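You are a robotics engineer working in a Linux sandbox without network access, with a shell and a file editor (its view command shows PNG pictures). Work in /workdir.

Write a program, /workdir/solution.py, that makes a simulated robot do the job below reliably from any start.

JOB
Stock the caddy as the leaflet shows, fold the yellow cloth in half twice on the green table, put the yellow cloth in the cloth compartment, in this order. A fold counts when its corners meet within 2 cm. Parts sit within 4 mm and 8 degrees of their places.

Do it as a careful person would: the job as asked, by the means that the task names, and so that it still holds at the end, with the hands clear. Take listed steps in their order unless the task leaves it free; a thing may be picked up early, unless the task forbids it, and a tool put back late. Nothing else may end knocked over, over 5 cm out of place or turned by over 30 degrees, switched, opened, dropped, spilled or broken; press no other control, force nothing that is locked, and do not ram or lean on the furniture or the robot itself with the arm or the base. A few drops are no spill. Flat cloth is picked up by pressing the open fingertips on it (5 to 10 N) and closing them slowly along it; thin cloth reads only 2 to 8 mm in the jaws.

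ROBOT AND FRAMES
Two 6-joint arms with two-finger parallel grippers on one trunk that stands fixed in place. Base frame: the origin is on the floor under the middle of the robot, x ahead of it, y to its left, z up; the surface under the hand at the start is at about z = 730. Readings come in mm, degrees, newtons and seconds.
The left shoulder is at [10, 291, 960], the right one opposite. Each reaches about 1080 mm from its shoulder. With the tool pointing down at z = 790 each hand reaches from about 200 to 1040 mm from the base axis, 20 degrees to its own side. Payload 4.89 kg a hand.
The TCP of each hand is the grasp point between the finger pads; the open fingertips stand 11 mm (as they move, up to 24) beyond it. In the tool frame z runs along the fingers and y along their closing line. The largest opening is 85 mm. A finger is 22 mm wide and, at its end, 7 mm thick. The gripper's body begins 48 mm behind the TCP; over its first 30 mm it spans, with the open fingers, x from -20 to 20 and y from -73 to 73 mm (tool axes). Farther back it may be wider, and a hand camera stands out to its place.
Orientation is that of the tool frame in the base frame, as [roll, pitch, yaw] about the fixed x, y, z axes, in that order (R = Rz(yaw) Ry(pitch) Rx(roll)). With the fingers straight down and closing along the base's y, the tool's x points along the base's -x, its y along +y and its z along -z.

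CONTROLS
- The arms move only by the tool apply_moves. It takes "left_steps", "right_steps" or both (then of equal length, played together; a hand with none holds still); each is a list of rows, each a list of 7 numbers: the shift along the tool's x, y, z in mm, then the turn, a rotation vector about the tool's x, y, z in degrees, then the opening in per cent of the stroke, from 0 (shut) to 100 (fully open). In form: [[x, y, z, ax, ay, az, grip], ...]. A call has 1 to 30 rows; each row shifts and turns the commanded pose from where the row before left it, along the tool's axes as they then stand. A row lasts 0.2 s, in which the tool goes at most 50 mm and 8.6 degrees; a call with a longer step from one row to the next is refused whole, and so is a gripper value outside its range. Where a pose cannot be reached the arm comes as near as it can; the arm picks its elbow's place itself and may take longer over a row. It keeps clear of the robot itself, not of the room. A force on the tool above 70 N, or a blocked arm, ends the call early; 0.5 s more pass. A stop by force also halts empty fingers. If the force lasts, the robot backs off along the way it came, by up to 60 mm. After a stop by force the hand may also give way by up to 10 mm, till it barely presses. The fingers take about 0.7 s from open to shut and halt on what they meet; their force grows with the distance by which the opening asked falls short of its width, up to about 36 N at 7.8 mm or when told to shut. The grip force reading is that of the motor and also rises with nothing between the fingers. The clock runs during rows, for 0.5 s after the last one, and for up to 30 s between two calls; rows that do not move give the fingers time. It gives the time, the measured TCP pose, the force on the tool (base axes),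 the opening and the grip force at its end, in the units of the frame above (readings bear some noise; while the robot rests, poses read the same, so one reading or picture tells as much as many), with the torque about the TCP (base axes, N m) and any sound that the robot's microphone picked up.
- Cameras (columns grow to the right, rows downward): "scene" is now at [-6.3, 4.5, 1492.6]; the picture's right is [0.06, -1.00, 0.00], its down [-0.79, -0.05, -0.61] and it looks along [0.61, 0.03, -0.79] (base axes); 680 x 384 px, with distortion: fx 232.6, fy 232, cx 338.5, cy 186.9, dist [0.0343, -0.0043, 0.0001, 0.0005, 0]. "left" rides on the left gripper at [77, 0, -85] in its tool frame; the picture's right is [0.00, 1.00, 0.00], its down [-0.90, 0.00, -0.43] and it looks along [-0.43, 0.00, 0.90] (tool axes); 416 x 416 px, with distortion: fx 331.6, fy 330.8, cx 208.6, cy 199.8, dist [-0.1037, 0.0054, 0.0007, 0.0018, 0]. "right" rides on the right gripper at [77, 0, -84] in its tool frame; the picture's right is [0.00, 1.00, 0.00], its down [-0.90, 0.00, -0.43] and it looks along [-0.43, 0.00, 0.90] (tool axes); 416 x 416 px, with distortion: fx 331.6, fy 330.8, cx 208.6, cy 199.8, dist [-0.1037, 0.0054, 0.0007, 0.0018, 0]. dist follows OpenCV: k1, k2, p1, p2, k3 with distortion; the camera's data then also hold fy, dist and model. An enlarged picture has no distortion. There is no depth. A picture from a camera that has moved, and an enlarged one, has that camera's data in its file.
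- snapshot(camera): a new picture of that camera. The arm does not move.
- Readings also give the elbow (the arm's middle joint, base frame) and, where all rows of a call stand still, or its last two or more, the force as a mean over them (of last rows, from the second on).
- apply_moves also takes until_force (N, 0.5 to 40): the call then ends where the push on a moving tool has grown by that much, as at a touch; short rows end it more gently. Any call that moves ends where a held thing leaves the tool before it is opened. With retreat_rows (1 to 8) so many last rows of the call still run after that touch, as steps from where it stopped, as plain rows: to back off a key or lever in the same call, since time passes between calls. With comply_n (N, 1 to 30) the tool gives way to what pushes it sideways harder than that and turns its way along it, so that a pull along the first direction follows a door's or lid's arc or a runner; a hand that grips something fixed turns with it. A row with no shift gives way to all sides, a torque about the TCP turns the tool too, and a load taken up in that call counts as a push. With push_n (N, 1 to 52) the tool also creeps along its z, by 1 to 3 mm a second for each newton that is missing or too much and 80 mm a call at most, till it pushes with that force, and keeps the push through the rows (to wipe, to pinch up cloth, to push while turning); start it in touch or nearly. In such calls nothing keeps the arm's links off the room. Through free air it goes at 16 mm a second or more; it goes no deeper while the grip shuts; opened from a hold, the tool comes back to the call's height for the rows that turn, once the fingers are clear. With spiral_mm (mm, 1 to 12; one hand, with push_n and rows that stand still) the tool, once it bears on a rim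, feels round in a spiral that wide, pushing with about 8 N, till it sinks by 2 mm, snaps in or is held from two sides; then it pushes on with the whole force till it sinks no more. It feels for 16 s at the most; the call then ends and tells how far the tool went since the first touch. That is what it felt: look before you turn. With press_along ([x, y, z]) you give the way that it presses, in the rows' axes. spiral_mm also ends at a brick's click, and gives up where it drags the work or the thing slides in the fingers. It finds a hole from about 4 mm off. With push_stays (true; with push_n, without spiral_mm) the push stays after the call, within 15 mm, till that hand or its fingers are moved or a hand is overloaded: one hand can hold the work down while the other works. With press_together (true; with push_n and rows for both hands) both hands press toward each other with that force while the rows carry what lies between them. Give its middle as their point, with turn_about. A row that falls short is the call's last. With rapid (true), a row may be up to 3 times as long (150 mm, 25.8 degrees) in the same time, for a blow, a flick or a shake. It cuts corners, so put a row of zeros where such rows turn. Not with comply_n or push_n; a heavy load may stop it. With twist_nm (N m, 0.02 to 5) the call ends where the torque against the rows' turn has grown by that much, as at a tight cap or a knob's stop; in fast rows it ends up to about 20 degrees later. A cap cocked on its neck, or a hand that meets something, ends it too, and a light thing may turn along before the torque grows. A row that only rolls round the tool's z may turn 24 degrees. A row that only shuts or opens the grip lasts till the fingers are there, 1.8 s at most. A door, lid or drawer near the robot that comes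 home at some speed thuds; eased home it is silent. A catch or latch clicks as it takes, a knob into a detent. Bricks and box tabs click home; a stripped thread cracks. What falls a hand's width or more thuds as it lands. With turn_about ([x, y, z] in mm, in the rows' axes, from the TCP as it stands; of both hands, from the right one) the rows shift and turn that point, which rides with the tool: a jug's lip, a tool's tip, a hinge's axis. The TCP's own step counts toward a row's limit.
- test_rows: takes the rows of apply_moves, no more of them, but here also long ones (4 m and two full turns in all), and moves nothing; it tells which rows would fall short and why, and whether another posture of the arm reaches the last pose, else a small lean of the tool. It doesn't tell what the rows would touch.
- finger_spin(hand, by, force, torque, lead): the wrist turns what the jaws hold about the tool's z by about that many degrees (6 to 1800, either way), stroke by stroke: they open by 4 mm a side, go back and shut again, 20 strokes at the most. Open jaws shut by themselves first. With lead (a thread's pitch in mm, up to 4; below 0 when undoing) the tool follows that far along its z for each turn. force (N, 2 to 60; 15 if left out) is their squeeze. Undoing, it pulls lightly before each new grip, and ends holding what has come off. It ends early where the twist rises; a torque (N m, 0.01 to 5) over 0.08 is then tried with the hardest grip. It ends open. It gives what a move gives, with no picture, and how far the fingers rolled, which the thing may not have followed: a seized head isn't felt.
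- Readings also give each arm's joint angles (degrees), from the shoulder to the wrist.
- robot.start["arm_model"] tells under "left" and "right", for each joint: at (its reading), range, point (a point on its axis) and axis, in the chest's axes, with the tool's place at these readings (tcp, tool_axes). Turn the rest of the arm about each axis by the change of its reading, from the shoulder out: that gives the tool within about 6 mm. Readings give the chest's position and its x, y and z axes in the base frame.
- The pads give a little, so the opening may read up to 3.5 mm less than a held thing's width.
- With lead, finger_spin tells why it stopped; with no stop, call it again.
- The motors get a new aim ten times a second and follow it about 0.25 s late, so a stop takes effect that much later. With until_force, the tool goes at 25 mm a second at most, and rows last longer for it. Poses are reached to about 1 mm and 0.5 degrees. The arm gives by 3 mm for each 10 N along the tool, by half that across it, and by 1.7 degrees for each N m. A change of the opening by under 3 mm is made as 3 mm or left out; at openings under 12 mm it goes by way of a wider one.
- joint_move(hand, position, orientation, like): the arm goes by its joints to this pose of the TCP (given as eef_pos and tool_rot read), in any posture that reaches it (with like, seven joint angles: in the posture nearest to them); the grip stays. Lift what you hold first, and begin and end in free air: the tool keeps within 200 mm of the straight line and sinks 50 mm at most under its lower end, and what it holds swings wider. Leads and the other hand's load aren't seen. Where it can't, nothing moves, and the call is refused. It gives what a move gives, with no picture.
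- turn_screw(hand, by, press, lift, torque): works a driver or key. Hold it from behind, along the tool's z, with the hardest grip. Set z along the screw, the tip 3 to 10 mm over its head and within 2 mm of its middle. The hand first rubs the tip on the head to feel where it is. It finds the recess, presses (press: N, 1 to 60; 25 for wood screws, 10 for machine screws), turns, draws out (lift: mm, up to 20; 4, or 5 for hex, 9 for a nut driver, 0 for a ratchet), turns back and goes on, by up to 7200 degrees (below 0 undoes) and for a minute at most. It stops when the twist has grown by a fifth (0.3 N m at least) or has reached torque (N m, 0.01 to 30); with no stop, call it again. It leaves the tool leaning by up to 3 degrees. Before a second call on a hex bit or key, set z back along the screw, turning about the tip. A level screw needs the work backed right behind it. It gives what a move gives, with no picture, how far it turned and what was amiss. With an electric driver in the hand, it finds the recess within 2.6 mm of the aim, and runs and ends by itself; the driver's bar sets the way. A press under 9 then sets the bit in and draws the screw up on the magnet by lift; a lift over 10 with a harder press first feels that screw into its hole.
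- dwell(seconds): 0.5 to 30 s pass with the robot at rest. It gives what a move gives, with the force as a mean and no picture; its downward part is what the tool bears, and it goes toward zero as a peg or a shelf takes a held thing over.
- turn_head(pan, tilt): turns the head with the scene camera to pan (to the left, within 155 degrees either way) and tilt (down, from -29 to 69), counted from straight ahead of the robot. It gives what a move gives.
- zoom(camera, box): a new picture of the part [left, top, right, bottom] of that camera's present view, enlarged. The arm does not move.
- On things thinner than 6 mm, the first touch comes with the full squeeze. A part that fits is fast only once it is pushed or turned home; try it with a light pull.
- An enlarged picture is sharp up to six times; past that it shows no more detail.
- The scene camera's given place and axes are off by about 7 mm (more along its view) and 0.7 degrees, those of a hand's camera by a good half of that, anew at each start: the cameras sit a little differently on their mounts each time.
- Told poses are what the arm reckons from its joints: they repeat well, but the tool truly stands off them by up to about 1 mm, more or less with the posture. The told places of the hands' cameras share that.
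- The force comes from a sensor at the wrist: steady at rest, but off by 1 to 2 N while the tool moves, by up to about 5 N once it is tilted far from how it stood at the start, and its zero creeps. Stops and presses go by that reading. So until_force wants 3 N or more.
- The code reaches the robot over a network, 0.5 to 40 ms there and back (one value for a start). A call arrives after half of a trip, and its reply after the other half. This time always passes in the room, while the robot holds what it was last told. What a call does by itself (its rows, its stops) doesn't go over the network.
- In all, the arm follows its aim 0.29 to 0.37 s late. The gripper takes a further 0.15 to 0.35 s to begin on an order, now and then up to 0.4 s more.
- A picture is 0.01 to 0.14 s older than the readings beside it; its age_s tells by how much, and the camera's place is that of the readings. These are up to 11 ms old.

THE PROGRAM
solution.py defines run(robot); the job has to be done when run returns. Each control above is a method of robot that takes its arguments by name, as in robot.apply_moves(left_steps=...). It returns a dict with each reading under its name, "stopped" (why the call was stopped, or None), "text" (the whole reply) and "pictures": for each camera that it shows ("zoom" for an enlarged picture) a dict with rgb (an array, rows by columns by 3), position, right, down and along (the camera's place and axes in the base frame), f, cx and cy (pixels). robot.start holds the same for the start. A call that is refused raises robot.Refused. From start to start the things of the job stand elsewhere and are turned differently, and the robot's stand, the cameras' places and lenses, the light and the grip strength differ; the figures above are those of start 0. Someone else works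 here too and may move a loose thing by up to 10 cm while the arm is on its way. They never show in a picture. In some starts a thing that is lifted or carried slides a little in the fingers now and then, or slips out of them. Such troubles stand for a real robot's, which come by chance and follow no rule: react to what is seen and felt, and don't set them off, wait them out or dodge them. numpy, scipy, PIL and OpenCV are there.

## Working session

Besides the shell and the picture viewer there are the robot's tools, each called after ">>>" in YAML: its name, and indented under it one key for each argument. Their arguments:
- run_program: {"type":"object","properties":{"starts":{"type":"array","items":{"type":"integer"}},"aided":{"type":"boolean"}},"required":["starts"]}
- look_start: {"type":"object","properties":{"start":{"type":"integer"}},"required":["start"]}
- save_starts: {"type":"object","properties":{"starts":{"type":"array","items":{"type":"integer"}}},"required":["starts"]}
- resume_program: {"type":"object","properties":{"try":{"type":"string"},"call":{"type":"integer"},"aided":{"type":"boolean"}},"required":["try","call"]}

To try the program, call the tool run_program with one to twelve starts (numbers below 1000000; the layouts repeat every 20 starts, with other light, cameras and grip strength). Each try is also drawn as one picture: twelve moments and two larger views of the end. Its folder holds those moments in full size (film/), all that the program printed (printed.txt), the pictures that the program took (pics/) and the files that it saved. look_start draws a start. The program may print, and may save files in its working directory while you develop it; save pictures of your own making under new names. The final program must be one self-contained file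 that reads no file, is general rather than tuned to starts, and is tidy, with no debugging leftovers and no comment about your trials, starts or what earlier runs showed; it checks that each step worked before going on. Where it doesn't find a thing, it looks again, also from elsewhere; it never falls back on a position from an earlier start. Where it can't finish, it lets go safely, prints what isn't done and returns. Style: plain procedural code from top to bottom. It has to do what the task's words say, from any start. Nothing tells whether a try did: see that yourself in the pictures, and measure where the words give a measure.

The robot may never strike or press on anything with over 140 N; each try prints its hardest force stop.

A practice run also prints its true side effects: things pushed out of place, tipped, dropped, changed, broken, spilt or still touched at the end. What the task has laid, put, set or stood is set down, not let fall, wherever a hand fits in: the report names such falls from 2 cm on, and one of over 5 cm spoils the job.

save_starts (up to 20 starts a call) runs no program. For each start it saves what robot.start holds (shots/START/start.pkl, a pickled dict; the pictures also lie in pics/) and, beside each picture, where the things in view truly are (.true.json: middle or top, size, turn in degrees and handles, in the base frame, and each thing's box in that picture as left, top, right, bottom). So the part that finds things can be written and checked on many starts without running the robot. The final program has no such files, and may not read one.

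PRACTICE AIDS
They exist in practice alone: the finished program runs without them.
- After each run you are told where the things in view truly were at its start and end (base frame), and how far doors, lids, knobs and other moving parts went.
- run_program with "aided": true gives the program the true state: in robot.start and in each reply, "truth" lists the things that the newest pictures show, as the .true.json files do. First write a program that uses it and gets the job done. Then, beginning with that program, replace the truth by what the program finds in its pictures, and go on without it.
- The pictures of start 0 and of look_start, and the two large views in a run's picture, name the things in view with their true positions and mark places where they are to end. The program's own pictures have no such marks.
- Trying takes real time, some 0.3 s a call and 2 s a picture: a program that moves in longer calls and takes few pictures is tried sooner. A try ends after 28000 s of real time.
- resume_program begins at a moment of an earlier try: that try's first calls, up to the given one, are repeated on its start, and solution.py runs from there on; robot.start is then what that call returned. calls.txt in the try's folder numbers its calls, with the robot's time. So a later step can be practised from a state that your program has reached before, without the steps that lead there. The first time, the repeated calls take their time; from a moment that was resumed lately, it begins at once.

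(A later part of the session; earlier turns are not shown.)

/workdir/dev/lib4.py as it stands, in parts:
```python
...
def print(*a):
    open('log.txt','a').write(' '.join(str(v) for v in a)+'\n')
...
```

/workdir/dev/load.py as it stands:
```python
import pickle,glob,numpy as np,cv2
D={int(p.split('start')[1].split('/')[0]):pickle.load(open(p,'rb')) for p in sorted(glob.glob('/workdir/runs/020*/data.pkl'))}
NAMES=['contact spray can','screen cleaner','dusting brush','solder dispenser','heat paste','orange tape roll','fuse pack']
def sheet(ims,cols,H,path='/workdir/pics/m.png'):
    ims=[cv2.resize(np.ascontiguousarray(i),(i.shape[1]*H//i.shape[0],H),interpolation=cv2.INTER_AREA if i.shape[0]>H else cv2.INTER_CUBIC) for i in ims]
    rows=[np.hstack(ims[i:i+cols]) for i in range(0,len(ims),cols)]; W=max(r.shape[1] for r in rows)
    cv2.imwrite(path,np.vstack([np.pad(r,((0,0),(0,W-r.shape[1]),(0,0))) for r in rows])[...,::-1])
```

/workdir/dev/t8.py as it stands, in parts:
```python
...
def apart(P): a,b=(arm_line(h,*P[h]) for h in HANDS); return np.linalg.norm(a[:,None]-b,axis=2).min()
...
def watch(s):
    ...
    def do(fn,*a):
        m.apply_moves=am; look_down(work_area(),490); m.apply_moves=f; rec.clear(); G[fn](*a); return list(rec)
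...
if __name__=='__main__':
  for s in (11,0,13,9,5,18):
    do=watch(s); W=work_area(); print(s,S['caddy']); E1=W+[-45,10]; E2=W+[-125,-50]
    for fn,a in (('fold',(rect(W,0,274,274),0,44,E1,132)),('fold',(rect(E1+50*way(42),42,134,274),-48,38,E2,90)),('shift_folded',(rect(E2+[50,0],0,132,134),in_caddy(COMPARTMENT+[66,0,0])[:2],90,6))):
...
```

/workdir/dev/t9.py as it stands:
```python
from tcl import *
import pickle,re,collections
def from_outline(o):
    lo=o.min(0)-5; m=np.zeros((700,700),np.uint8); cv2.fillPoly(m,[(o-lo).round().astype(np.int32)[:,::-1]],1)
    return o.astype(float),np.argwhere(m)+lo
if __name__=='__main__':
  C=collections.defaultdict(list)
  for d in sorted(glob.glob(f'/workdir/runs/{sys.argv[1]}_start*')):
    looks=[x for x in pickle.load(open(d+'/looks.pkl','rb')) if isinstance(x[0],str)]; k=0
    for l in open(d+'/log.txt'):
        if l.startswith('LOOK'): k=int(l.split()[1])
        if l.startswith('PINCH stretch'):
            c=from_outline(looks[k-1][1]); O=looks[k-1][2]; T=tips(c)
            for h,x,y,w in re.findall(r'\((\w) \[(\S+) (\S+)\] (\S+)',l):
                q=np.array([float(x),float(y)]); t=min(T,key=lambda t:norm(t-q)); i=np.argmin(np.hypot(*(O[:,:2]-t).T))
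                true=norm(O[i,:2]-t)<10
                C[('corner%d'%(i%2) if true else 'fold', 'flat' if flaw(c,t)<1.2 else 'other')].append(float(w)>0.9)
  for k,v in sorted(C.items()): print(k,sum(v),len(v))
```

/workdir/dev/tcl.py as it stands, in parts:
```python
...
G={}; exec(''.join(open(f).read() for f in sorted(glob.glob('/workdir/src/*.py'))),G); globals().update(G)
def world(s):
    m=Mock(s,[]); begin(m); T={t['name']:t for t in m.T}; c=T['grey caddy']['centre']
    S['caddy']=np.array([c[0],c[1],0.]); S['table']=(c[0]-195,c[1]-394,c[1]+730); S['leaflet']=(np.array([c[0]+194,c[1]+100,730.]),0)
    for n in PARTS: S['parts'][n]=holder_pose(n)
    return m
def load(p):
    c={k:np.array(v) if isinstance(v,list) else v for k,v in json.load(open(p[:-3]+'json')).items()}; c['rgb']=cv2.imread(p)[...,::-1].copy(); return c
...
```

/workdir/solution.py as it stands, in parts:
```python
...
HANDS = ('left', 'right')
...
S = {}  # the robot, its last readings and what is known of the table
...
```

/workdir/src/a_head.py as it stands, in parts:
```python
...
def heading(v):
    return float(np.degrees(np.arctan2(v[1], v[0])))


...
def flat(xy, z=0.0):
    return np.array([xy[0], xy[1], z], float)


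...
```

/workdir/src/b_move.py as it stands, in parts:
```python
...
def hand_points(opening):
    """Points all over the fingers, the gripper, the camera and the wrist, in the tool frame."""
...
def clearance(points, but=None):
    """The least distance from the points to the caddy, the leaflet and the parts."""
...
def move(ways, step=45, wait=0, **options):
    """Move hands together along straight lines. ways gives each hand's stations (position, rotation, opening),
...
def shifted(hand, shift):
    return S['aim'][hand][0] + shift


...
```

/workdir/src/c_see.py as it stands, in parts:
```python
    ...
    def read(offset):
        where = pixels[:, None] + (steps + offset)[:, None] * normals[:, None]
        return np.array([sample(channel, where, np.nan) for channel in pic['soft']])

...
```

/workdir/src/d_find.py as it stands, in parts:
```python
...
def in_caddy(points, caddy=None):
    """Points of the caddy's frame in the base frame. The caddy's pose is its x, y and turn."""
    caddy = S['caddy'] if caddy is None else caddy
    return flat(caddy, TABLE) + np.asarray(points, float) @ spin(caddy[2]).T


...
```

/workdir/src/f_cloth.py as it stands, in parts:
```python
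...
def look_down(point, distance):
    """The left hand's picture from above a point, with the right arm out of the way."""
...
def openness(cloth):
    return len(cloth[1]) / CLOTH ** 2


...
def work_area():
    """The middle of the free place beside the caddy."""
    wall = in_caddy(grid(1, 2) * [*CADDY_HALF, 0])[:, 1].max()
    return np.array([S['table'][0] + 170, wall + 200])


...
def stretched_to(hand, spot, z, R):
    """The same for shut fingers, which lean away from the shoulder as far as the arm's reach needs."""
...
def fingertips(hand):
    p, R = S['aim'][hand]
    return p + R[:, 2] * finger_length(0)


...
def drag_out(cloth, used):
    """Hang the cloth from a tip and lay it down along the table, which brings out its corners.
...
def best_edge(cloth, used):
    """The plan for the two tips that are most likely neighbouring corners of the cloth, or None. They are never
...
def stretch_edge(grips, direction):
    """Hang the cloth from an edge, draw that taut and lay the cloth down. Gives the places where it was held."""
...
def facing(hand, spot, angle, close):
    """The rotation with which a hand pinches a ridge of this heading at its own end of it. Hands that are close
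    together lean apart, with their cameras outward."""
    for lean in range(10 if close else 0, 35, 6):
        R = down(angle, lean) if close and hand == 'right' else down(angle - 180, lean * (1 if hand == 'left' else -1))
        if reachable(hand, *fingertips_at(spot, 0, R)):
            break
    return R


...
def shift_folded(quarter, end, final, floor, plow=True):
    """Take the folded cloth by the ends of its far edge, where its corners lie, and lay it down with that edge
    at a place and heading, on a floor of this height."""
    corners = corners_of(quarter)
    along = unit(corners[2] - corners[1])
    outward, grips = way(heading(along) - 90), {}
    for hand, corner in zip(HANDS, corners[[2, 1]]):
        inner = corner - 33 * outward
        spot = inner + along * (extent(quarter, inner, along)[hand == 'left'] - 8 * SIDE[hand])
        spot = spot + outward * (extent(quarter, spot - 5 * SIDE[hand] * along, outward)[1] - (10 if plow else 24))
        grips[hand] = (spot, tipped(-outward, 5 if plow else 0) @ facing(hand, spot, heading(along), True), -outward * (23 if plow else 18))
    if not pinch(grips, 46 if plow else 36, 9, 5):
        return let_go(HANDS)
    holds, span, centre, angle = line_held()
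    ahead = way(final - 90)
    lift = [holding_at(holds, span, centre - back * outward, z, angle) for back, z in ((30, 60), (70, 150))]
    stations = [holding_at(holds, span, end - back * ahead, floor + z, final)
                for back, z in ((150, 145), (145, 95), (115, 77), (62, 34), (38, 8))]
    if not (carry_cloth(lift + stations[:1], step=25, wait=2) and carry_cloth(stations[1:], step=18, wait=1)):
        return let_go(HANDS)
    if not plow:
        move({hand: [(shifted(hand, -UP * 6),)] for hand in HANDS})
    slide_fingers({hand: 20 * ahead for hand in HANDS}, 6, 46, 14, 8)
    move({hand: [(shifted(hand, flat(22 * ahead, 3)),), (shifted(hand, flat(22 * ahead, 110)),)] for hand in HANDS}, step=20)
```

```bash
cd /workdir && cat src/e_parts.py
```

```text
# ---------------------------------------------------------------- first look

def calibrate(hand):
    """Look at the caddy's rims from three sides to learn how the hand's camera sits and where the caddy is."""
    for attempt in range(3):
        pics = []
        for x, y, yaw, lean in ((-60, 40, 80, 0), (-120, 0, 0, 0), (-50, -40, -90, -10)):
            R = down(S['caddy'][2] + yaw * SIDE[hand], lean)
            go(hand, *view(in_caddy([x, y * SIDE[hand], 25]), R, 245), wait=2)
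            pics.append(call('snapshot', camera=hand)['pictures'][hand])
        mount, caddy, support = fit_mount(pics, S['caddy'])
        if support > 400:
            S['mount'][hand], S['caddy'] = mount, caddy
            return park(hand)
        park(hand)
        S['caddy'] = caddy_from_head()
    raise RuntimeError("the caddy's holders weren't made out")


def caddy_from_head():
    for pan, tilt in ((None, None), (0, 52), (-25, 48), (25, 48)):
        if pan is not None:
            call('turn_head', pan=pan, tilt=tilt)
        score, caddy = spot_caddy(head_picture(), (650, -50), 380)
        if score > 0.6:
            pic = head_picture(in_caddy([0, 0, 10], caddy), 330)
            return fit_caddy(pic, match_rims(pic, caddy, 21, np.arange(-6, 7, 1.5)))[0]
    raise RuntimeError("the caddy wasn't found")


def survey():
    move({hand: [(PARKED[hand], down(), 85)] for hand in HANDS}, wait=1)
    S['caddy'] = caddy_from_head()
    calibrate('left')
    calibrate('right')
    S['head shift'] = flat(S['caddy'] - caddy_from_head())
    wide = dict(S['wide'], position=S['wide']['position'] + S['head shift'])
    S['table'] = table_bounds(wide, S['caddy'])
    score, S['leaflet'] = find_leaflet(wide, S['caddy'])
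    if score < 0.4:
        raise RuntimeError("the leaflet wasn't found")
    parts_from_head()


def loose_parts():
    return [name for name in PARTS if name not in S['stocked']]


def parts_from_head():
    """Note where the head sees parts standing on the table."""
    near, right, _ = S['table']
    centre = np.array([near + 270, right + 250, TABLE])
    pic = head_picture(centre, 580)
    for name in S['stocked']:
        blank_out(pic, name, S['parts'][name])
    for name in loose_parts():
        score, pose = spot_part(pic, name, centre, 300)
        if score > 0.4:
            S['parts'][name] = pose
            blank_out(pic, name, pose)


def parts_from_hand(wanted, around, half):
    """Note the parts that the right hand's camera shows clearly near a point. Tells whether the wanted one, which
    may also have fallen over, is among them."""
    pic, seen = snapshot('right'), []
    for name in S['stocked']:
        blank_out(pic, name, S['parts'][name])
    for name in loose_parts():
        fits = [fit_resting(pic, name, S['parts'][name]) if name in S['parts'] else (None, 0.0)]
        for fallen in (False, True):
            if not fallen or (name == wanted and (max(fit[1] for fit in fits) < 0.85 or name in S['dropped'])):
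                score, pose = spot_part(pic, name, flat(around, TABLE), half, fallen)
                if score > 0.35:
                    fits.append(fit_resting(pic, name, pose))
        pose, agreement = max(fits, key=lambda fit: fit[1])
        if agreement > 0.68:
            S['parts'][name] = same_way_up(name, pose)
            blank_out(pic, name, pose)
            seen.append(name)
    return wanted in seen


def flipped(name, pose):
    return pose[0] + pose[1][:, 2] * height(name), pose[1] @ turn([180, 0, 0])


def same_way_up(name, pose):
    """The outlines of two parts don't tell top from foot, so what was known of that is kept."""
    known = S['parts'].get(name)
    if name in ('fuse pack', 'heat paste') and known and known[1][:, 2] @ pose[1][:, 2] < -0.7:
        return flipped(name, pose)
    return pose


def search(name, last_seen):
    """Look for a part from above, beginning where it was last."""
    near, right, _ = S['table']
    spots = [np.array([near + x, right + y, TABLE]) for x in (130, 330, 480) for y in (130, 330, 530)]
    for spot in [flat(last_seen, TABLE)] + sorted(spots, key=lambda spot: norm(spot[:2] - last_seen[:2])):
        poses = [view(spot, down(0, lean), distance) for distance in (330, 400, 470) for lean in (-8, 5, 20, 35)]
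        points = hand_points(85)
        for p, R in poses:
            if p[2] > TABLE + 150 and reachable('right', p, R) and clearance(p + points @ R.T) > 25:
                travel('right', p, R, 85)
                if parts_from_hand(name, spot, 170):
                    return
                break
    park('right')
    parts_from_head()
    if name not in S['parts']:
        raise RuntimeError(f"the {name} wasn't found")


# ---------------------------------------------------------------- stocking the caddy
# How a part is held is told by its foot and its axes in the tool frame.

def backed_off(p, R, z):
    """The pose moved back along the fingers to a height over the table."""
    return p + R[:, 2] * (TABLE + z - p[2]) / R[2, 2], R


def held_pose(held):
    p, R = measured('right')
    return p + R @ held[0], R @ held[1]


def upright_lean(held):
    """The lean of the hand at which the held part stands upright."""
    return heading(-held[1][::-2, 2])


def next_lean(held, lean):
    """The lean at which a part that was taken at this lean can rest most nearly upright."""
    leans = [a for a in (lean, lean - 90, lean + 90) if -60 < a < 50]
    return min(leans, key=lambda a: abs(wrap(a - upright_lean(held))))


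def fits_holder(name, held, span, lean):
    return span == PARTS[name]['width'] and abs(upright_lean(held) - lean) < 5 and -10 < lean < 34


def grasps(name):
    """The ways to close the right hand on a part as it rests: effort, yaw, lean, pose, span and how it is held."""
    foot, axes = S['parts'][name]
    axis, part = axes[:, 2], PARTS[name]
    if name == 'fuse pack':
        closings = [(axes[:, k], span) for k, span in ((1, part['width']), (0, 50)) if abs(axes[2, k]) < 0.5]
    elif abs(axis[2]) > 0.7:
        closings = [(flat(way(angle)), part['width']) for angle in range(0, 180, 15)]
    else:
        closings = [(unit(np.cross(UP, axis)), part['width'])]
    for closing, span in closings:
        for yaw in (wrap(heading(closing) - 90), wrap(heading(closing) + 90)):
            for lean in (0, 8, -8, 16, -16, 24, -24, 32, 36, 45, -45, -55):
                R = down(yaw, lean)
                below = 10 * abs(R[2, 2]) + 11 * abs(R[2, 0])
                pads = foot + axis * (part['hold'] + below if axis[2] > 0.7 else height(name) * (0.62 + 0.3 * axis[2]))
                pads[2] = max(pads[2], TABLE + below + 3)
                p = pads - R[:, 2] * (finger_length(span) - 10)
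                own = axes if name == 'fuse pack' else np.c_[np.cross(R[:, 1], axis), R[:, 1], axis]
                held = ((foot - p) @ R * [1, 0, 1], R.T @ own)
                if fits_holder(name, held, span, lean):
                    effort = abs(yaw) / 30 + abs(lean) / 3
                else:
                    effort = 14 + abs(wrap(next_lean(held, lean) - upright_lean(held))) / 6 + abs(yaw) / 60 + abs(lean) / 30
                yield effort, yaw, lean, (p, R), span, held


def plan_grasp(name):
    """The grasp with the most room and the least effort: its lean, pose, span and how the part is then held."""
    best = (np.inf,)
    for effort, yaw, lean, (p, R), span, held in sorted(grasps(name), key=lambda grasp: grasp[0]):
        high = backed_off(p, R, 150)[0]
        if effort < best[0] and reachable('right', p, R) and reachable('right', high, R):
            points = hand_points(span + JAW_ROOM) @ R.T
            room = min(clearance(q + points, name) for q in np.linspace(p, high, 5))
            cost = effort + max(0, 12 - room) + 10 * max(0, 4 - room)
            if cost < best[0] and (p + points)[:, 2].min() > TABLE + 1:
                best = (cost, lean, (p, R), span, held)
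    if best[0] == np.inf:
        raise RuntimeError(f'the {name} is out of reach')
    return best[1:]


def pick(name):
    """Take a part as it rests. Gives the hand's lean, the span in the jaws and how the part is held, or None."""
    for attempt in range(4):
        before = middle(name, S['parts'][name])
        _, pose, span, _ = plan_grasp(name)
        travel('right', *backed_off(*pose, 150), span + JAW_ROOM)
        if not parts_from_hand(name, before, 130):
            return None
        lean, pose, span, _ = plan_grasp(name)
        if norm(middle(name, S['parts'][name]) - before) > 25:
            continue
        top = max((S['parts'][name][0] + corners @ S['parts'][name][1].T)[:, 2].max() for _, corners in pieces(name))
        travel('right', *backed_off(*pose, 150), span + JAW_ROOM, then=[backed_off(*pose, top - TABLE + 42)])
        closer, agreement = fit_resting(snapshot('right'), name, S['parts'][name])
        shift = middle(name, closer) - middle(name, S['parts'][name])
        if agreement > 0.5 and norm(shift) < 3:
            break
    else:
        return None
    _, _, _, held = plan_grasp(name)
    p, R = pose[0] + shift, pose[1]
    reached = go('right', p, until_force=4) or norm(measured('right')[0] - p) < 2
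    if reached:
        go('right', opening=span - 10)
    if not reached or abs(width('right') - span + 1) > 4:
        go('right', opening=span + JAW_ROOM, wait=2)
        go('right', *backed_off(p, R, 150))
        return None
    del S['parts'][name]
    return lean, span, (held[0] + (p - measured('right')[0]) @ R * [1, 0, 1], held[1])


def load_points(name, span, held):
    """Points on the hand and on the part in it, in the tool frame."""
    corners = np.vstack([corners[::3] if len(corners) > 8 else corners for _, corners in pieces(name)])
    return np.vstack([hand_points(span), held[0] + np.vstack([corners, corners * [1, 1, 0.6]]) @ held[1].T])


def carry(name, span, held, p, R):
    """Take the held part to a pose, no higher than its way needs. Tells whether it is still in the fingers."""
    points = load_points(name, span, held)
    start = S['aim']['right']
    for rise in range(45, 200, 20):
        first = backed_off(*start, start[0][2] - TABLE + rise) if start[1][2, 2] < -0.8 else (start[0] + UP * rise, start[1])
        lowest = (p + points @ R.T)[:, 2].min() - TABLE
        stations = [first] + route('right', first, (p + UP * max(0, rise - lowest), R))
        clouds = [q + points @ A.T for q, A in along_route(stations)]
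        if min(min(clearance(cloud), cloud[:, 2].min() - TABLE) for cloud in clouds) > 12:
            break
    move({'right': stations + [(p, R)]}, step=32, wait=1)
    return abs(width('right') - span) < 5 and not S['reply']['stopped']


def set_down(name, span, held, lean):
    """Put the held part on a free spot of the table, as nearly upright as the grasp allows."""
    near, right, _ = S['table']
    body, hand = load_points(name, span, held)[len(hand_points(span)):], hand_points(span + JAW_ROOM)
    here, best = measured('right')[0], (np.inf,)
    for yaw in range(-180, 180, 30):
        R = down(yaw, next_lean(held, lean))
        axis = R @ held[1][:, 2]
        awkward = abs(wrap(heading(-axis))) / 15 if abs(axis[2]) < 0.7 else abs(yaw) / 60
        for spot in ((near + x, right + y) for x in range(100, 400, 45) for y in range(80, 330, 45)):
            p = flat(np.subtract(spot, (body @ R.T).mean(0)[:2]), TABLE - (body @ R.T)[:, 2].min())
            effort = awkward + norm(p - here) / 150
            if effort < best[0] and reachable('right', p, R) and reachable('right', p + UP * 130, R):
                cost = effort + max(0, 60 - clearance(p + body @ R.T)) / 4 + max(0, 20 - clearance(p + hand @ R.T))
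                if cost < best[0]:
                    best = (cost, p, R)
    _, p, R = best
    if not carry(name, span, held, p + UP * 18, R):
        return False
    go('right', p - UP * 4, step=4, until_force=4)
    S['parts'][name] = held_pose(held)
    go('right', opening=span + JAW_ROOM, wait=1)
    go('right', *backed_off(*S['aim']['right'], 150))
    return True


def over_holder(name, held, z):
    """The hand's pose that holds the part upright over its holder, with its foot at a height over the table."""
    R = down(S['caddy'][2], upright_lean(held))
    return in_caddy([*PARTS[name]['place'][:2], z]) - R @ held[0], R


def upside_down(pic, name, pose):
    """Whether a held fuse pack lacks its print on top, or the heat paste shows its label's lines the wrong way up."""
    foot, axes = pose
    light = tones(pic)[2]
    if name == 'fuse pack':
        top = sample(light, project(pic, foot + (grid(1, 0.1) * [17, 4, 0] + UP * height(name)) @ axes.T))
        return np.percentile(top, 70) - np.percentile(top, 10) < 0.25
    if name == 'heat paste':
        facing = heading((pic['position'] - foot) @ axes)
        heights = np.arange(8, 30.1, 0.5)
        side = np.array([[flat(14 * way(facing + angle), z) for angle in range(-40, 41, 8)] for z in heights])
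        profile = np.median(sample(light, project(pic, foot + side @ axes.T)), axis=1)
        return heights[3:-3][np.argmax(profile[:-6] + profile[6:] - 2 * profile[3:-3])] < 18.5
    return False


def refind_caddy(pic):
    """Correct the caddy's pose from a hand's picture. Tells whether enough of its rims were seen."""
    for half, angles in ((6, (0,)), (120, range(-12, 13, 3))):
        caddy, support = fit_caddy(pic, match_rims(pic, S['caddy'], half, angles))
        if support > 45:
            shift = flat(caddy - S['caddy'])
            S['caddy'] = caddy
            for name in S['stocked']:
                S['parts'][name] = holder_pose(name)
            return norm(shift)
    return None


def holder_pose(name):
    return in_caddy([*PARTS[name]['place'][:2], CADDY_FLOOR]), spin(S['caddy'][2])


def insert(name, span, held, lean):
    """Set the held part into its holder, or else back on the table. Tells whether it went into the holder."""
    rim = PARTS[name]['place'][2]
    for attempt in range(3):
        if not carry(name, span, held, *over_holder(name, held, rim + 20)):
            return False
        pic = snapshot('right')
        shift = refind_caddy(pic)
        if shift is None or shift < 8:
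            break
    if name in S['dropped'] and upside_down(pic, name, held_pose(held)):
        set_down(name, span, flipped(name, held), lean)
        return False
    axis = held[1][:, 2]
    off_centre = fit_state(pic, name, lambda x: held_pose((held[0] + [0, x[0], 0] + x[1] * axis, held[1])), (0, 0), (0.5, 3))[2][0]
    p, R = over_holder(name, (held[0] + [0, np.clip(off_centre, -1, 1), 0], held[1]), rim + 12)
    go('right', p, R, wait=1)
    go('right', shifted('right', flat(p - measured('right')[0])))
    go('right', shifted('right', -UP * (rim + 18 - CADDY_FLOOR)), step=4, until_force=6)
    for limit, feeling in ((CADDY_FLOOR + 3, {}), (rim - 5.5, {'spiral_mm': 4})):
        if held_pose(held)[0][2] > TABLE + limit and width('right') > span - 5:
            move({'right': [(None,)] * 6}, push_n=9, press_along=(-UP @ R).tolist(), **feeling)
    if held_pose(held)[0][2] > TABLE + rim - 5.5 and not S['reply']['stopped'] and width('right') > span - 5:
        set_down(name, span, held, lean)
        return False
    go('right', opening=span + (4 if name == 'tape roll' else 9), wait=1)
    go('right', lifted('right', 150), wait=1)
    return True


def seated(name):
    """Whether the right hand's camera sees the part standing in its holder, from where it is or from the side."""
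    for yaw in (None, -50, 40):
        if yaw is not None:
            travel('right', *view(holder_pose(name)[0], down(yaw, 8), 270), 85)
        pic = snapshot('right')
        refind_caddy(pic)
        pose, agreement = fit_resting(pic, name, holder_pose(name))
        likely = likeness(pic, name, pose, np.zeros((1, 3)))[0]
        if agreement > 0.5 and likely > 0.25 and norm(pose[0] - holder_pose(name)[0]) < 3.5:
            return True
    return False


def stock(name):
    last_seen = in_caddy([0, -230, 0])
    for attempt in range(10):
        if name not in S['parts']:
            search(name, last_seen)
        grasp = pick(name)
        if grasp is None:
            last_seen = S['parts'].pop(name)[0]
            continue
        lean, span, held = grasp
        taken = measured('right')[0]
        if not fits_holder(name, held, span, lean):
            set_down(name, span, held, lean)
        elif insert(name, span, held, lean) and seated(name):
            S['stocked'].append(name)
            S['parts'][name] = holder_pose(name)
            return
        if name not in S['parts']:
            S['dropped'].add(name)
            last_seen = (taken + measured('right')[0]) / 2
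    raise RuntimeError(f"the {name} didn't get into its holder")
```

```bash
cd /workdir && python3 - <<'E'
import re
s=open('src/f_cloth.py').read()
s=s.replace("for lean in range(10 if close else 0, 35, 6):","for lean in range(15 if close else 0, 35, 6):")
open('src/f_cloth.py','w').write(s)
s=open('dev/t8.py').read()
s=s.replace("E1=W+[-45,10]; E2=W+[-125,-50]","E1=W+[-55,5]; E2=W+[-125,-30]")
open('dev/t8.py','w').write(s)
E
cd dev && time python3 t8.py
```

```text
11 [553. -40.   0.]
   fold (236, 635, 129, 59) (236, 611, 129, 56) (236, 612, 129, 56) (228, 790, 129, 68) (240, 788, 88, 21) (240, 523, 87, 18)
   fold (159, 626, 148, 94) (159, 620, 147, 114) (159, 620, 147, 114) (150, 638, 147, 115) (159, 633, 105, 36) (159, 465, 109, 58)
   shift_folded (158, 605, 98, 10) (158, 592, 97, 6) (159, 572, 98, 11) (159, 587, 77, -11) (158, 606, 78, -11) (158, 644, 78, 0)
0 [ 603. -140.    0.]
   fold (240, 663, 119, 59) (240, 574, 119, 56) (240, 575, 119, 56) (226, 784, 119, 68) (236, 793, 81, 21) (235, 482, 78, 18)
   fold (159, 669, 138, 93) (159, 564, 137, 114) (159, 564, 137, 114) (150, 608, 137, 115) (159, 604, 85, 36) (159, 397, 81, 58)
   shift_folded (158, 660, 85, 10) (158, 558, 84, 6) (159, 616, 86, 11) (159, 684, 87, -11) (158, 702, 87, -11) (158, 736, 87, 0)
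13 [753.  10.   0.]
   fold (235, 794, 123, 59) (235, 789, 123, 56) (235, 790, 123, 56) (237, 833, 123, 67) (238, 832, 84, 21) (238, 698, 82, 18)
   fold (158, 781, 149, 102) (158, 778, 149, 114) (158, 778, 149, 114) (155, 792, 149, 103) (159, 797, 103, 36) (159, 608, 105, 58)
   shift_folded (158, 783, 100, 10) (158, 772, 99, 6) (159, 750, 100, 11) (159, 758, 78, -11) (158, 778, 78, -11) (158, 814, 79, 0)
9 [ 753. -140.    0.]
   fold (240, 782, 114, 59) (240, 695, 114, 56) (240, 696, 114, 56) (230, 792, 114, 68) (231, 792, 76, 21) (230, 602, 73, 18)
   fold (159, 787, 138, 102) (159, 667, 137, 114) (159, 667, 137, 114) (150, 731, 137, 115) (159, 728, 86, 36) (159, 490, 84, 58)
   shift_folded (158, 778, 86, 10) (158, 681, 85, 6) (159, 736, 87, 11) (159, 794, 87, -11) (165, 805, 87, -11) (165, 837, 87, 0)
5 [703. -40.   0.]
   fold (238, 738, 122, 59) (238, 718, 122, 56) (238, 718, 122, 56) (234, 795, 122, 68) (238, 794, 83, 21) (238, 626, 81, 18)
   fold (159, 722, 146, 96) (159, 707, 145, 114) (159, 707, 145, 114) (150, 747, 145, 115) (159, 744, 97, 36) (159, 538, 98, 58)
   shift_folded (158, 713, 96, 10) (158, 701, 95, 6) (159, 678, 95, 11) (159, 723, 80, -11) (158, 743, 80, -11) (158, 778, 80, 0)
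18 [753. -40.   0.]
   fold (238, 775, 120, 59) (238, 756, 120, 56) (238, 757, 120, 56) (237, 799, 120, 68) (237, 799, 82, 21) (236, 664, 79, 18)
   fold (159, 764, 145, 102) (159, 740, 145, 114) (159, 740, 145, 114) (150, 786, 145, 115) (159, 783, 96, 36) (159, 567, 97, 58)
   shift_folded (158, 755, 95, 10) (158, 740, 94, 6) (159, 717, 95, 11) (159, 770, 80, -11) (158, 789, 80, -11) (158, 824, 81, 0)
real	0m12.759s
user	0m12.384s
sys	0m0.313s
```

```bash
cd /workdir && python3 - <<'E'
s=open('src/f_cloth.py').read()
old="""    move({hand: [(shifted(hand, flat(22 * ahead, 3)),), (shifted(hand, flat(22 * ahead, 110)),)] for hand in HANDS}, step=20)
"""
new="""    move({hand: [(shifted(hand, flat(22 * ahead, 3)),), stretched_to(hand, fingertips(hand)[:2] + 22 * ahead, 120, S['aim'][hand][1])]
          for hand in HANDS}, step=20)
"""
assert old in s
s=s.replace(old,new)
open('src/f_cloth.py','w').write(s)
s=open('dev/t8.py').read()
s=s.replace("E1=W+[-55,5]; E2=W+[-125,-30]","E1=W+[-72,0]; E2=W+[-125,-22]").replace("(11,0,13,9,5,18)","(11,13,9,18)")
open('dev/t8.py','w').write(s)
E
cd dev && time python3 t8.py
cat > t10.py <<'E'
from t8 import *
import re
for d in sys.argv[1:]:
    s=int(d.split('start')[1])%20; do=watch(s); looks=[x for x in pickle.load(open(f'/workdir/runs/{d}/looks.pkl','rb')) if isinstance(x[0],str)]
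    used=[]
    for k,l in enumerate(looks[:14]):
        c=from_outline(l[1]); t0=time.process_time(); plan=best_edge(c,used); dt=time.process_time()-t0
        out={}
        def run_it():
            out['u']=stretch_edge(*plan) if plan else drag_out(c,used)
        G['run_it']=run_it
        r=np.array(do('run_it')); used=out['u']
        print(d,k+1,'open %.2f'%openness(c),'edge %+d ang %d'%(plan[1],heading(plan[0]['left'][0]-plan[0]['right'][0])) if plan else 'drag','dt %.1f'%dt,'apart',r[:,0].min(),'stretch',r[:,1].max(),'roll',r[:,2].max(),'clear',r[:,3].min())
E
time python3 t10.py $(cd ../runs; ls -d 025_start* | head -12 | tr '\n' ' ') > /tmp/t10.txt; awk '{print}' /tmp/t10.txt | head -150
```

```text
11 [553. -40.   0.]
   fold (236, 635, 129, 59) (236, 611, 129, 56) (236, 612, 129, 56) (227, 790, 129, 68) (240, 787, 88, 26) (240, 508, 88, 25)
   fold (159, 613, 148, 93) (159, 607, 147, 111) (159, 607, 147, 111) (150, 642, 147, 117) (159, 639, 107, 40) (159, 473, 113, 59)
   shift_folded (158, 611, 99, 18) (158, 598, 98, 13) (159, 579, 99, 18) (159, 587, 77, -11) (158, 606, 78, -11) (158, 641, 78, 0)
13 [753.  10.   0.]
   fold (235, 794, 123, 59) (235, 789, 123, 56) (235, 790, 123, 56) (237, 817, 123, 67) (239, 816, 84, 26) (238, 682, 82, 25)
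   fold (158, 766, 149, 103) (158, 763, 149, 111) (159, 763, 149, 111) (155, 794, 149, 105) (159, 791, 104, 40) (159, 615, 106, 59)
   shift_folded (158, 788, 100, 18) (158, 778, 100, 13) (159, 755, 101, 18) (159, 758, 78, -11) (158, 778, 78, -11) (158, 799, 79, 0)
9 [ 753. -140.    0.]
   fold (240, 782, 114, 59) (240, 695, 114, 56) (240, 696, 114, 56) (229, 787, 114, 68) (231, 796, 76, 26) (230, 585, 74, 25)
   fold (159, 786, 137, 103) (159, 651, 137, 111) (159, 651, 137, 111) (150, 735, 137, 117) (159, 732, 86, 40) (159, 496, 85, 59)
   shift_folded (158, 778, 87, 18) (158, 686, 86, 13) (159, 736, 87, 18) (159, 794, 87, -11) (165, 805, 87, -11) (165, 825, 87, 0)
18 [753. -40.   0.]
   fold (238, 775, 120, 59) (238, 756, 120, 56) (238, 757, 120, 56) (236, 790, 120, 68) (237, 797, 82, 26) (237, 648, 80, 25)
   fold (159, 763, 145, 103) (159, 725, 145, 111) (159, 724, 145, 111) (150, 791, 145, 117) (159, 788, 97, 40) (159, 574, 98, 59)
   shift_folded (158, 757, 96, 18) (158, 745, 95, 13) (159, 722, 96, 18) (159, 770, 80, -11) (158, 789, 80, -11) (158, 810, 81, 0)
025_start0 1 open 0.32 drag dt 0.0 apart 233 stretch 653 roll 112 clear 30
025_start0 2 open 0.34 edge -1 ang 99 dt 0.2 apart 234 stretch 787 roll 44 clear 15
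025_start0 3 open 0.63 edge +1 ang 119 dt 0.3 apart 198 stretch 723 roll 127 clear 11
025_start0 4 open 0.61 edge +1 ang 32 dt 0.2 apart 154 stretch 700 roll 137 clear 12
025_start0 5 open 0.61 edge +1 ang 34 dt 0.3 apart 156 stretch 700 roll 136 clear 12
025_start0 6 open 0.84 edge -1 ang 87 dt 0.6 apart 207 stretch 794 roll 46 clear 5
025_start0 7 open 0.90 edge -1 ang -174 dt 1.0 apart 117 stretch 794 roll 136 clear 15
025_start0 8 open 0.91 edge -1 ang 3 dt 0.8 apart 130 stretch 796 roll 114 clear 5
025_start0 9 open 0.96 edge -1 ang 4 dt 0.4 apart 103 stretch 793 roll 145 clear 4
025_start0 10 open 0.98 edge -1 ang 2 dt 0.3 apart 110 stretch 792 roll 139 clear 4
025_start0 11 open 0.98 edge -1 ang 92 dt 0.9 apart 182 stretch 791 roll 43 clear 4
025_start0 12 open 0.97 edge +1 ang 92 dt 0.3 apart 178 stretch 700 roll 138 clear 11
025_start0 13 open 0.99 edge -1 ang 93 dt 0.3 apart 215 stretch 792 roll 46 clear 4
025_start0 14 open 0.99 edge +1 ang 92 dt 0.3 apart 190 stretch 705 roll 146 clear 11
025_start1 1 open 0.21 drag dt 0.0 apart 238 stretch 673 roll 106 clear 30
025_start1 2 open 0.40 edge -1 ang 102 dt 0.3 apart 206 stretch 797 roll 130 clear 23
025_start1 3 open 0.74 edge +1 ang 106 dt 0.3 apart 208 stretch 773 roll 138 clear 7
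025_start1 4 open 0.74 edge -1 ang 87 dt 0.3 apart 207 stretch 785 roll 149 clear 19
025_start1 5 open 0.70 edge +1 ang 19 dt 0.4 apart 122 stretch 769 roll 104 clear 0
025_start1 6 open 0.66 edge -1 ang 92 dt 0.3 apart 183 stretch 792 roll 32 clear 4
025_start1 7 open 0.68 edge +1 ang 23 dt 0.2 apart 129 stretch 769 roll 88 clear 6
025_start1 8 open 0.65 edge -1 ang 90 dt 0.3 apart 183 stretch 792 roll 27 clear 4
025_start1 9 open 0.64 edge -1 ang -161 dt 0.4 apart 125 stretch 793 roll 112 clear 7
025_start1 10 open 0.63 edge +1 ang 17 dt 0.4 apart 116 stretch 769 roll 93 clear 6
025_start1 11 open 0.60 edge -1 ang 89 dt 0.3 apart 181 stretch 792 roll 46 clear 6
025_start1 12 open 0.60 edge +1 ang 21 dt 0.6 apart 118 stretch 769 roll 103 clear 0
025_start1 13 open 0.59 edge -1 ang 89 dt 0.3 apart 186 stretch 791 roll 149 clear 19
025_start1 14 open 0.59 edge +1 ang 25 dt 0.5 apart 124 stretch 769 roll 141 clear 11
025_start11 1 open 0.22 drag dt 0.0 apart 233 stretch 601 roll 104 clear 30
025_start11 2 open 0.46 edge +1 ang 65 dt 0.3 apart 188 stretch 717 roll 123 clear 7
025_start11 3 open 0.52 edge -1 ang 50 dt 0.4 apart 142 stretch 784 roll 112 clear 6
025_start11 4 open 0.53 edge -1 ang 48 dt 0.3 apart 135 stretch 785 roll 110 clear 4
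025_start11 5 open 0.88 edge +1 ang 88 dt 0.3 apart 190 stretch 717 roll 157 clear 11
025_start11 6 open 0.95 edge -1 ang 88 dt 0.6 apart 207 stretch 797 roll 69 clear 4
025_start11 7 open 0.97 edge +1 ang 87 dt 0.3 apart 196 stretch 717 roll 158 clear 12
025_start11 8 open 0.50 edge -1 ang 90 dt 0.3 apart 210 stretch 796 roll 62 clear 4
025_start11 9 open 0.23 drag dt 0.0 apart 233 stretch 601 roll 104 clear 30
real	0m8.146s
user	0m8.146s
sys	0m0.187s
Traceback (most recent call last):
  File "/workdir/dev/t10.py", line 12, in <module>
    r=np.array(do('run_it')); used=out['u']
               ~~^^^^^^^^^^
  File "/workdir/dev/t8.py", line 19, in do
    m.apply_moves=am; look_down(work_area(),490); m.apply_moves=f; rec.clear(); G[fn](*a); return list(rec)
                                                                                ~~~~~^^^^
  File "/workdir/dev/t10.py", line 10, in run_it
    out['u']=stretch_edge(*plan) if plan else drag_out(c,used)
                                              ~~~~~~~~^^^^^^^^
  File "<string>", line 1277, in drag_out
RuntimeError: the yellow cloth couldn't be picked up

real	0m36.939s
user	0m36.933s
sys	0m0.181s
```

```bash
cd /workdir/dev && cat > t10.py <<'E'
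from tcl import *
from t9 import from_outline
from t8 import apart
import pickle,re
def who(points):
    keep=dict(S['parts']); out=[]
    for n in [None]+list(keep):
        S['parts']={n:keep[n]} if n else {}
        out.append((round(clearance(points),1),n is not None,n or 'caddy'))
    S['parts']=keep; return min(out)[2]
def watch2(s):
    m=world(s); am=m.apply_moves; rec=[]
    def f(**kw):
        n=max(len(v) for k,v in kw.items() if 'steps' in k); fr=sys._getframe(3); nm=fr.f_code.co_name
        for i in range(n):
            r=am(**{k:v[i:i+1] for k,v in kw.items() if 'steps' in k})
            cl=[(clearance(m.P[h][0]+hand_points(int(r[h+'_width']))@m.P[h][1].T),h) for h in HANDS]; c,h=min(cl)
            rec.append((apart(m.P),c,f'{nm}:{fr.f_lineno}/{i}of{n}',h,m.P[h],int(r[h+'_width'])))
        return r
    G['snapshot']=lambda h:None
    def do(fn):
        m.apply_moves=am; look_down(work_area(),490); m.apply_moves=f; rec.clear(); fn(); return list(rec)
    return do
for d in sys.argv[1:]:
    s=int(d.split('start')[1])%20; do=watch2(s); looks=[x for x in pickle.load(open(f'/workdir/runs/{d}/looks.pkl','rb')) if isinstance(x[0],str)]
    used=[]
    for k,l in enumerate(looks[:10]):
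        c=from_outline(l[1])
        if k and openness(c)<0.27: break
        plan=best_edge(c,used); out={}
        def run_it(): out['u']=stretch_edge(*plan) if plan else drag_out(c,used)
        r=do(run_it); used=out['u']; a=min(r,key=lambda x:x[0]); b=min(r,key=lambda x:x[1])
        if a[0]<135 or b[1]<10:
            print(d[4:],k+1,'edge %+d ang %d'%(plan[1],heading(plan[0]['left'][0]-plan[0]['right'][0])) if plan else 'drag',*(['apart %d'%a[0],a[2]] if a[0]<135 else []),*(['| clear %d'%b[1],b[2],b[3],who(b[4][0]+hand_points(b[5])@b[4][1].T),(b[4][0]-in_caddy([0,0,0])).round(),'cam',round(heading(b[4][1][:,0]))] if b[1]<10 else []))
E
time python3 t10.py 025_start0 025_start1 025_start11 025_start9 025_start18 025_start13 2>&1 | tail -60
```

```text
start0 6 edge -1 ang 87 | clear 5 carry_cloth:1245/13of16 right contact spray can [-95. 137.  46.] cam -127
start0 7 edge -1 ang -174 apart 117 carry_cloth:1245/3of16
start0 8 edge -1 ang 3 apart 130 carry_cloth:1245/4of16 | clear 5 carry_cloth:1245/13of16 right contact spray can [-95. 137.  46.] cam -140
start0 9 edge -1 ang 4 apart 103 hover:1208/13of24 | clear 4 carry_cloth:1245/13of16 right contact spray can [-95. 136.  46.] cam -134
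start0 10 edge -1 ang 2 apart 110 carry_cloth:1245/3of16 | clear 4 carry_cloth:1245/13of16 right contact spray can [-95. 137.  46.] cam -136
start1 3 edge +1 ang 106 | clear 7 carry_cloth:1245/16of17 right caddy [145. 136.  32.] cam 119
start1 5 edge +1 ang 19 apart 122 carry_cloth:1245/2of14 | clear 0 carry_cloth:1245/16of17 right caddy [145. 136.  32.] cam -52
start1 6 edge -1 ang 92 | clear 4 carry_cloth:1245/13of16 right contact spray can [-95. 136.  46.] cam -134
start1 7 edge +1 ang 23 apart 129 carry_cloth:1245/2of14 | clear 6 carry_cloth:1245/16of17 right caddy [145. 136.  32.] cam -68
start1 8 edge -1 ang 90 | clear 4 carry_cloth:1245/13of16 right contact spray can [-95. 136.  46.] cam -131
start1 9 edge -1 ang -161 apart 125 hover:1208/14of23 | clear 7 carry_cloth:1245/13of16 right contact spray can [-95. 136.  46.] cam -150
start1 10 edge +1 ang 17 apart 116 carry_cloth:1245/2of14 | clear 6 carry_cloth:1245/16of17 right caddy [145. 137.  32.] cam -63
start11 2 edge +1 ang 65 | clear 7 carry_cloth:1245/16of17 right caddy [145. 136.  32.] cam 121
start11 3 edge -1 ang 50 | clear 6 carry_cloth:1245/13of16 right contact spray can [-95. 137.  46.] cam -126
start11 4 edge -1 ang 48 | clear 4 carry_cloth:1245/13of16 right contact spray can [-95. 137.  46.] cam -131
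start11 6 edge -1 ang 88 | clear 4 carry_cloth:1245/13of16 right contact spray can [-95. 137.  46.] cam -136
start11 8 edge -1 ang 90 | clear 4 carry_cloth:1245/13of16 right contact spray can [-95. 137.  46.] cam -134
start9 4 edge -1 ang 150 apart 130 carry_cloth:1245/2of14
start9 5 edge +1 ang 82 apart 104 hover:1208/8of23 | clear 6 let_go:1227/0of6 right caddy [142. 135.  32.] cam 150
start9 6 edge -1 ang 82 | clear 4 carry_cloth:1245/13of16 right contact spray can [-95. 136.  46.] cam -132
start9 7 edge +1 ang 86 apart 119 hover:1208/8of23 | clear 6 let_go:1227/0of6 right caddy [142. 135.  32.] cam 156
start9 8 edge -1 ang 86 | clear 4 carry_cloth:1245/13of16 right contact spray can [-95. 136.  46.] cam -134
start9 9 edge +1 ang 86 | clear 9 let_go:1227/0of6 right caddy [142. 135.  32.] cam 134
start9 10 edge +1 ang -3 | clear 5 carry_cloth:1245/16of17 right caddy [142. 135.  32.] cam -40
start18 2 edge -1 ang 106 apart 130 slide_fingers:1198/0of4
start18 7 edge -1 ang 89 | clear 4 carry_cloth:1245/13of16 right contact spray can [-95. 136.  46.] cam -130
start18 8 edge +1 ang 90 | clear 4 let_go:1227/0of6 right caddy [113. 133.  31.] cam 155
start18 10 edge -1 ang 91 | clear 4 carry_cloth:1245/13of16 right contact spray can [-95. 136.  46.] cam -134
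real	0m51.202s
user	0m51.131s
sys	0m0.201s
```

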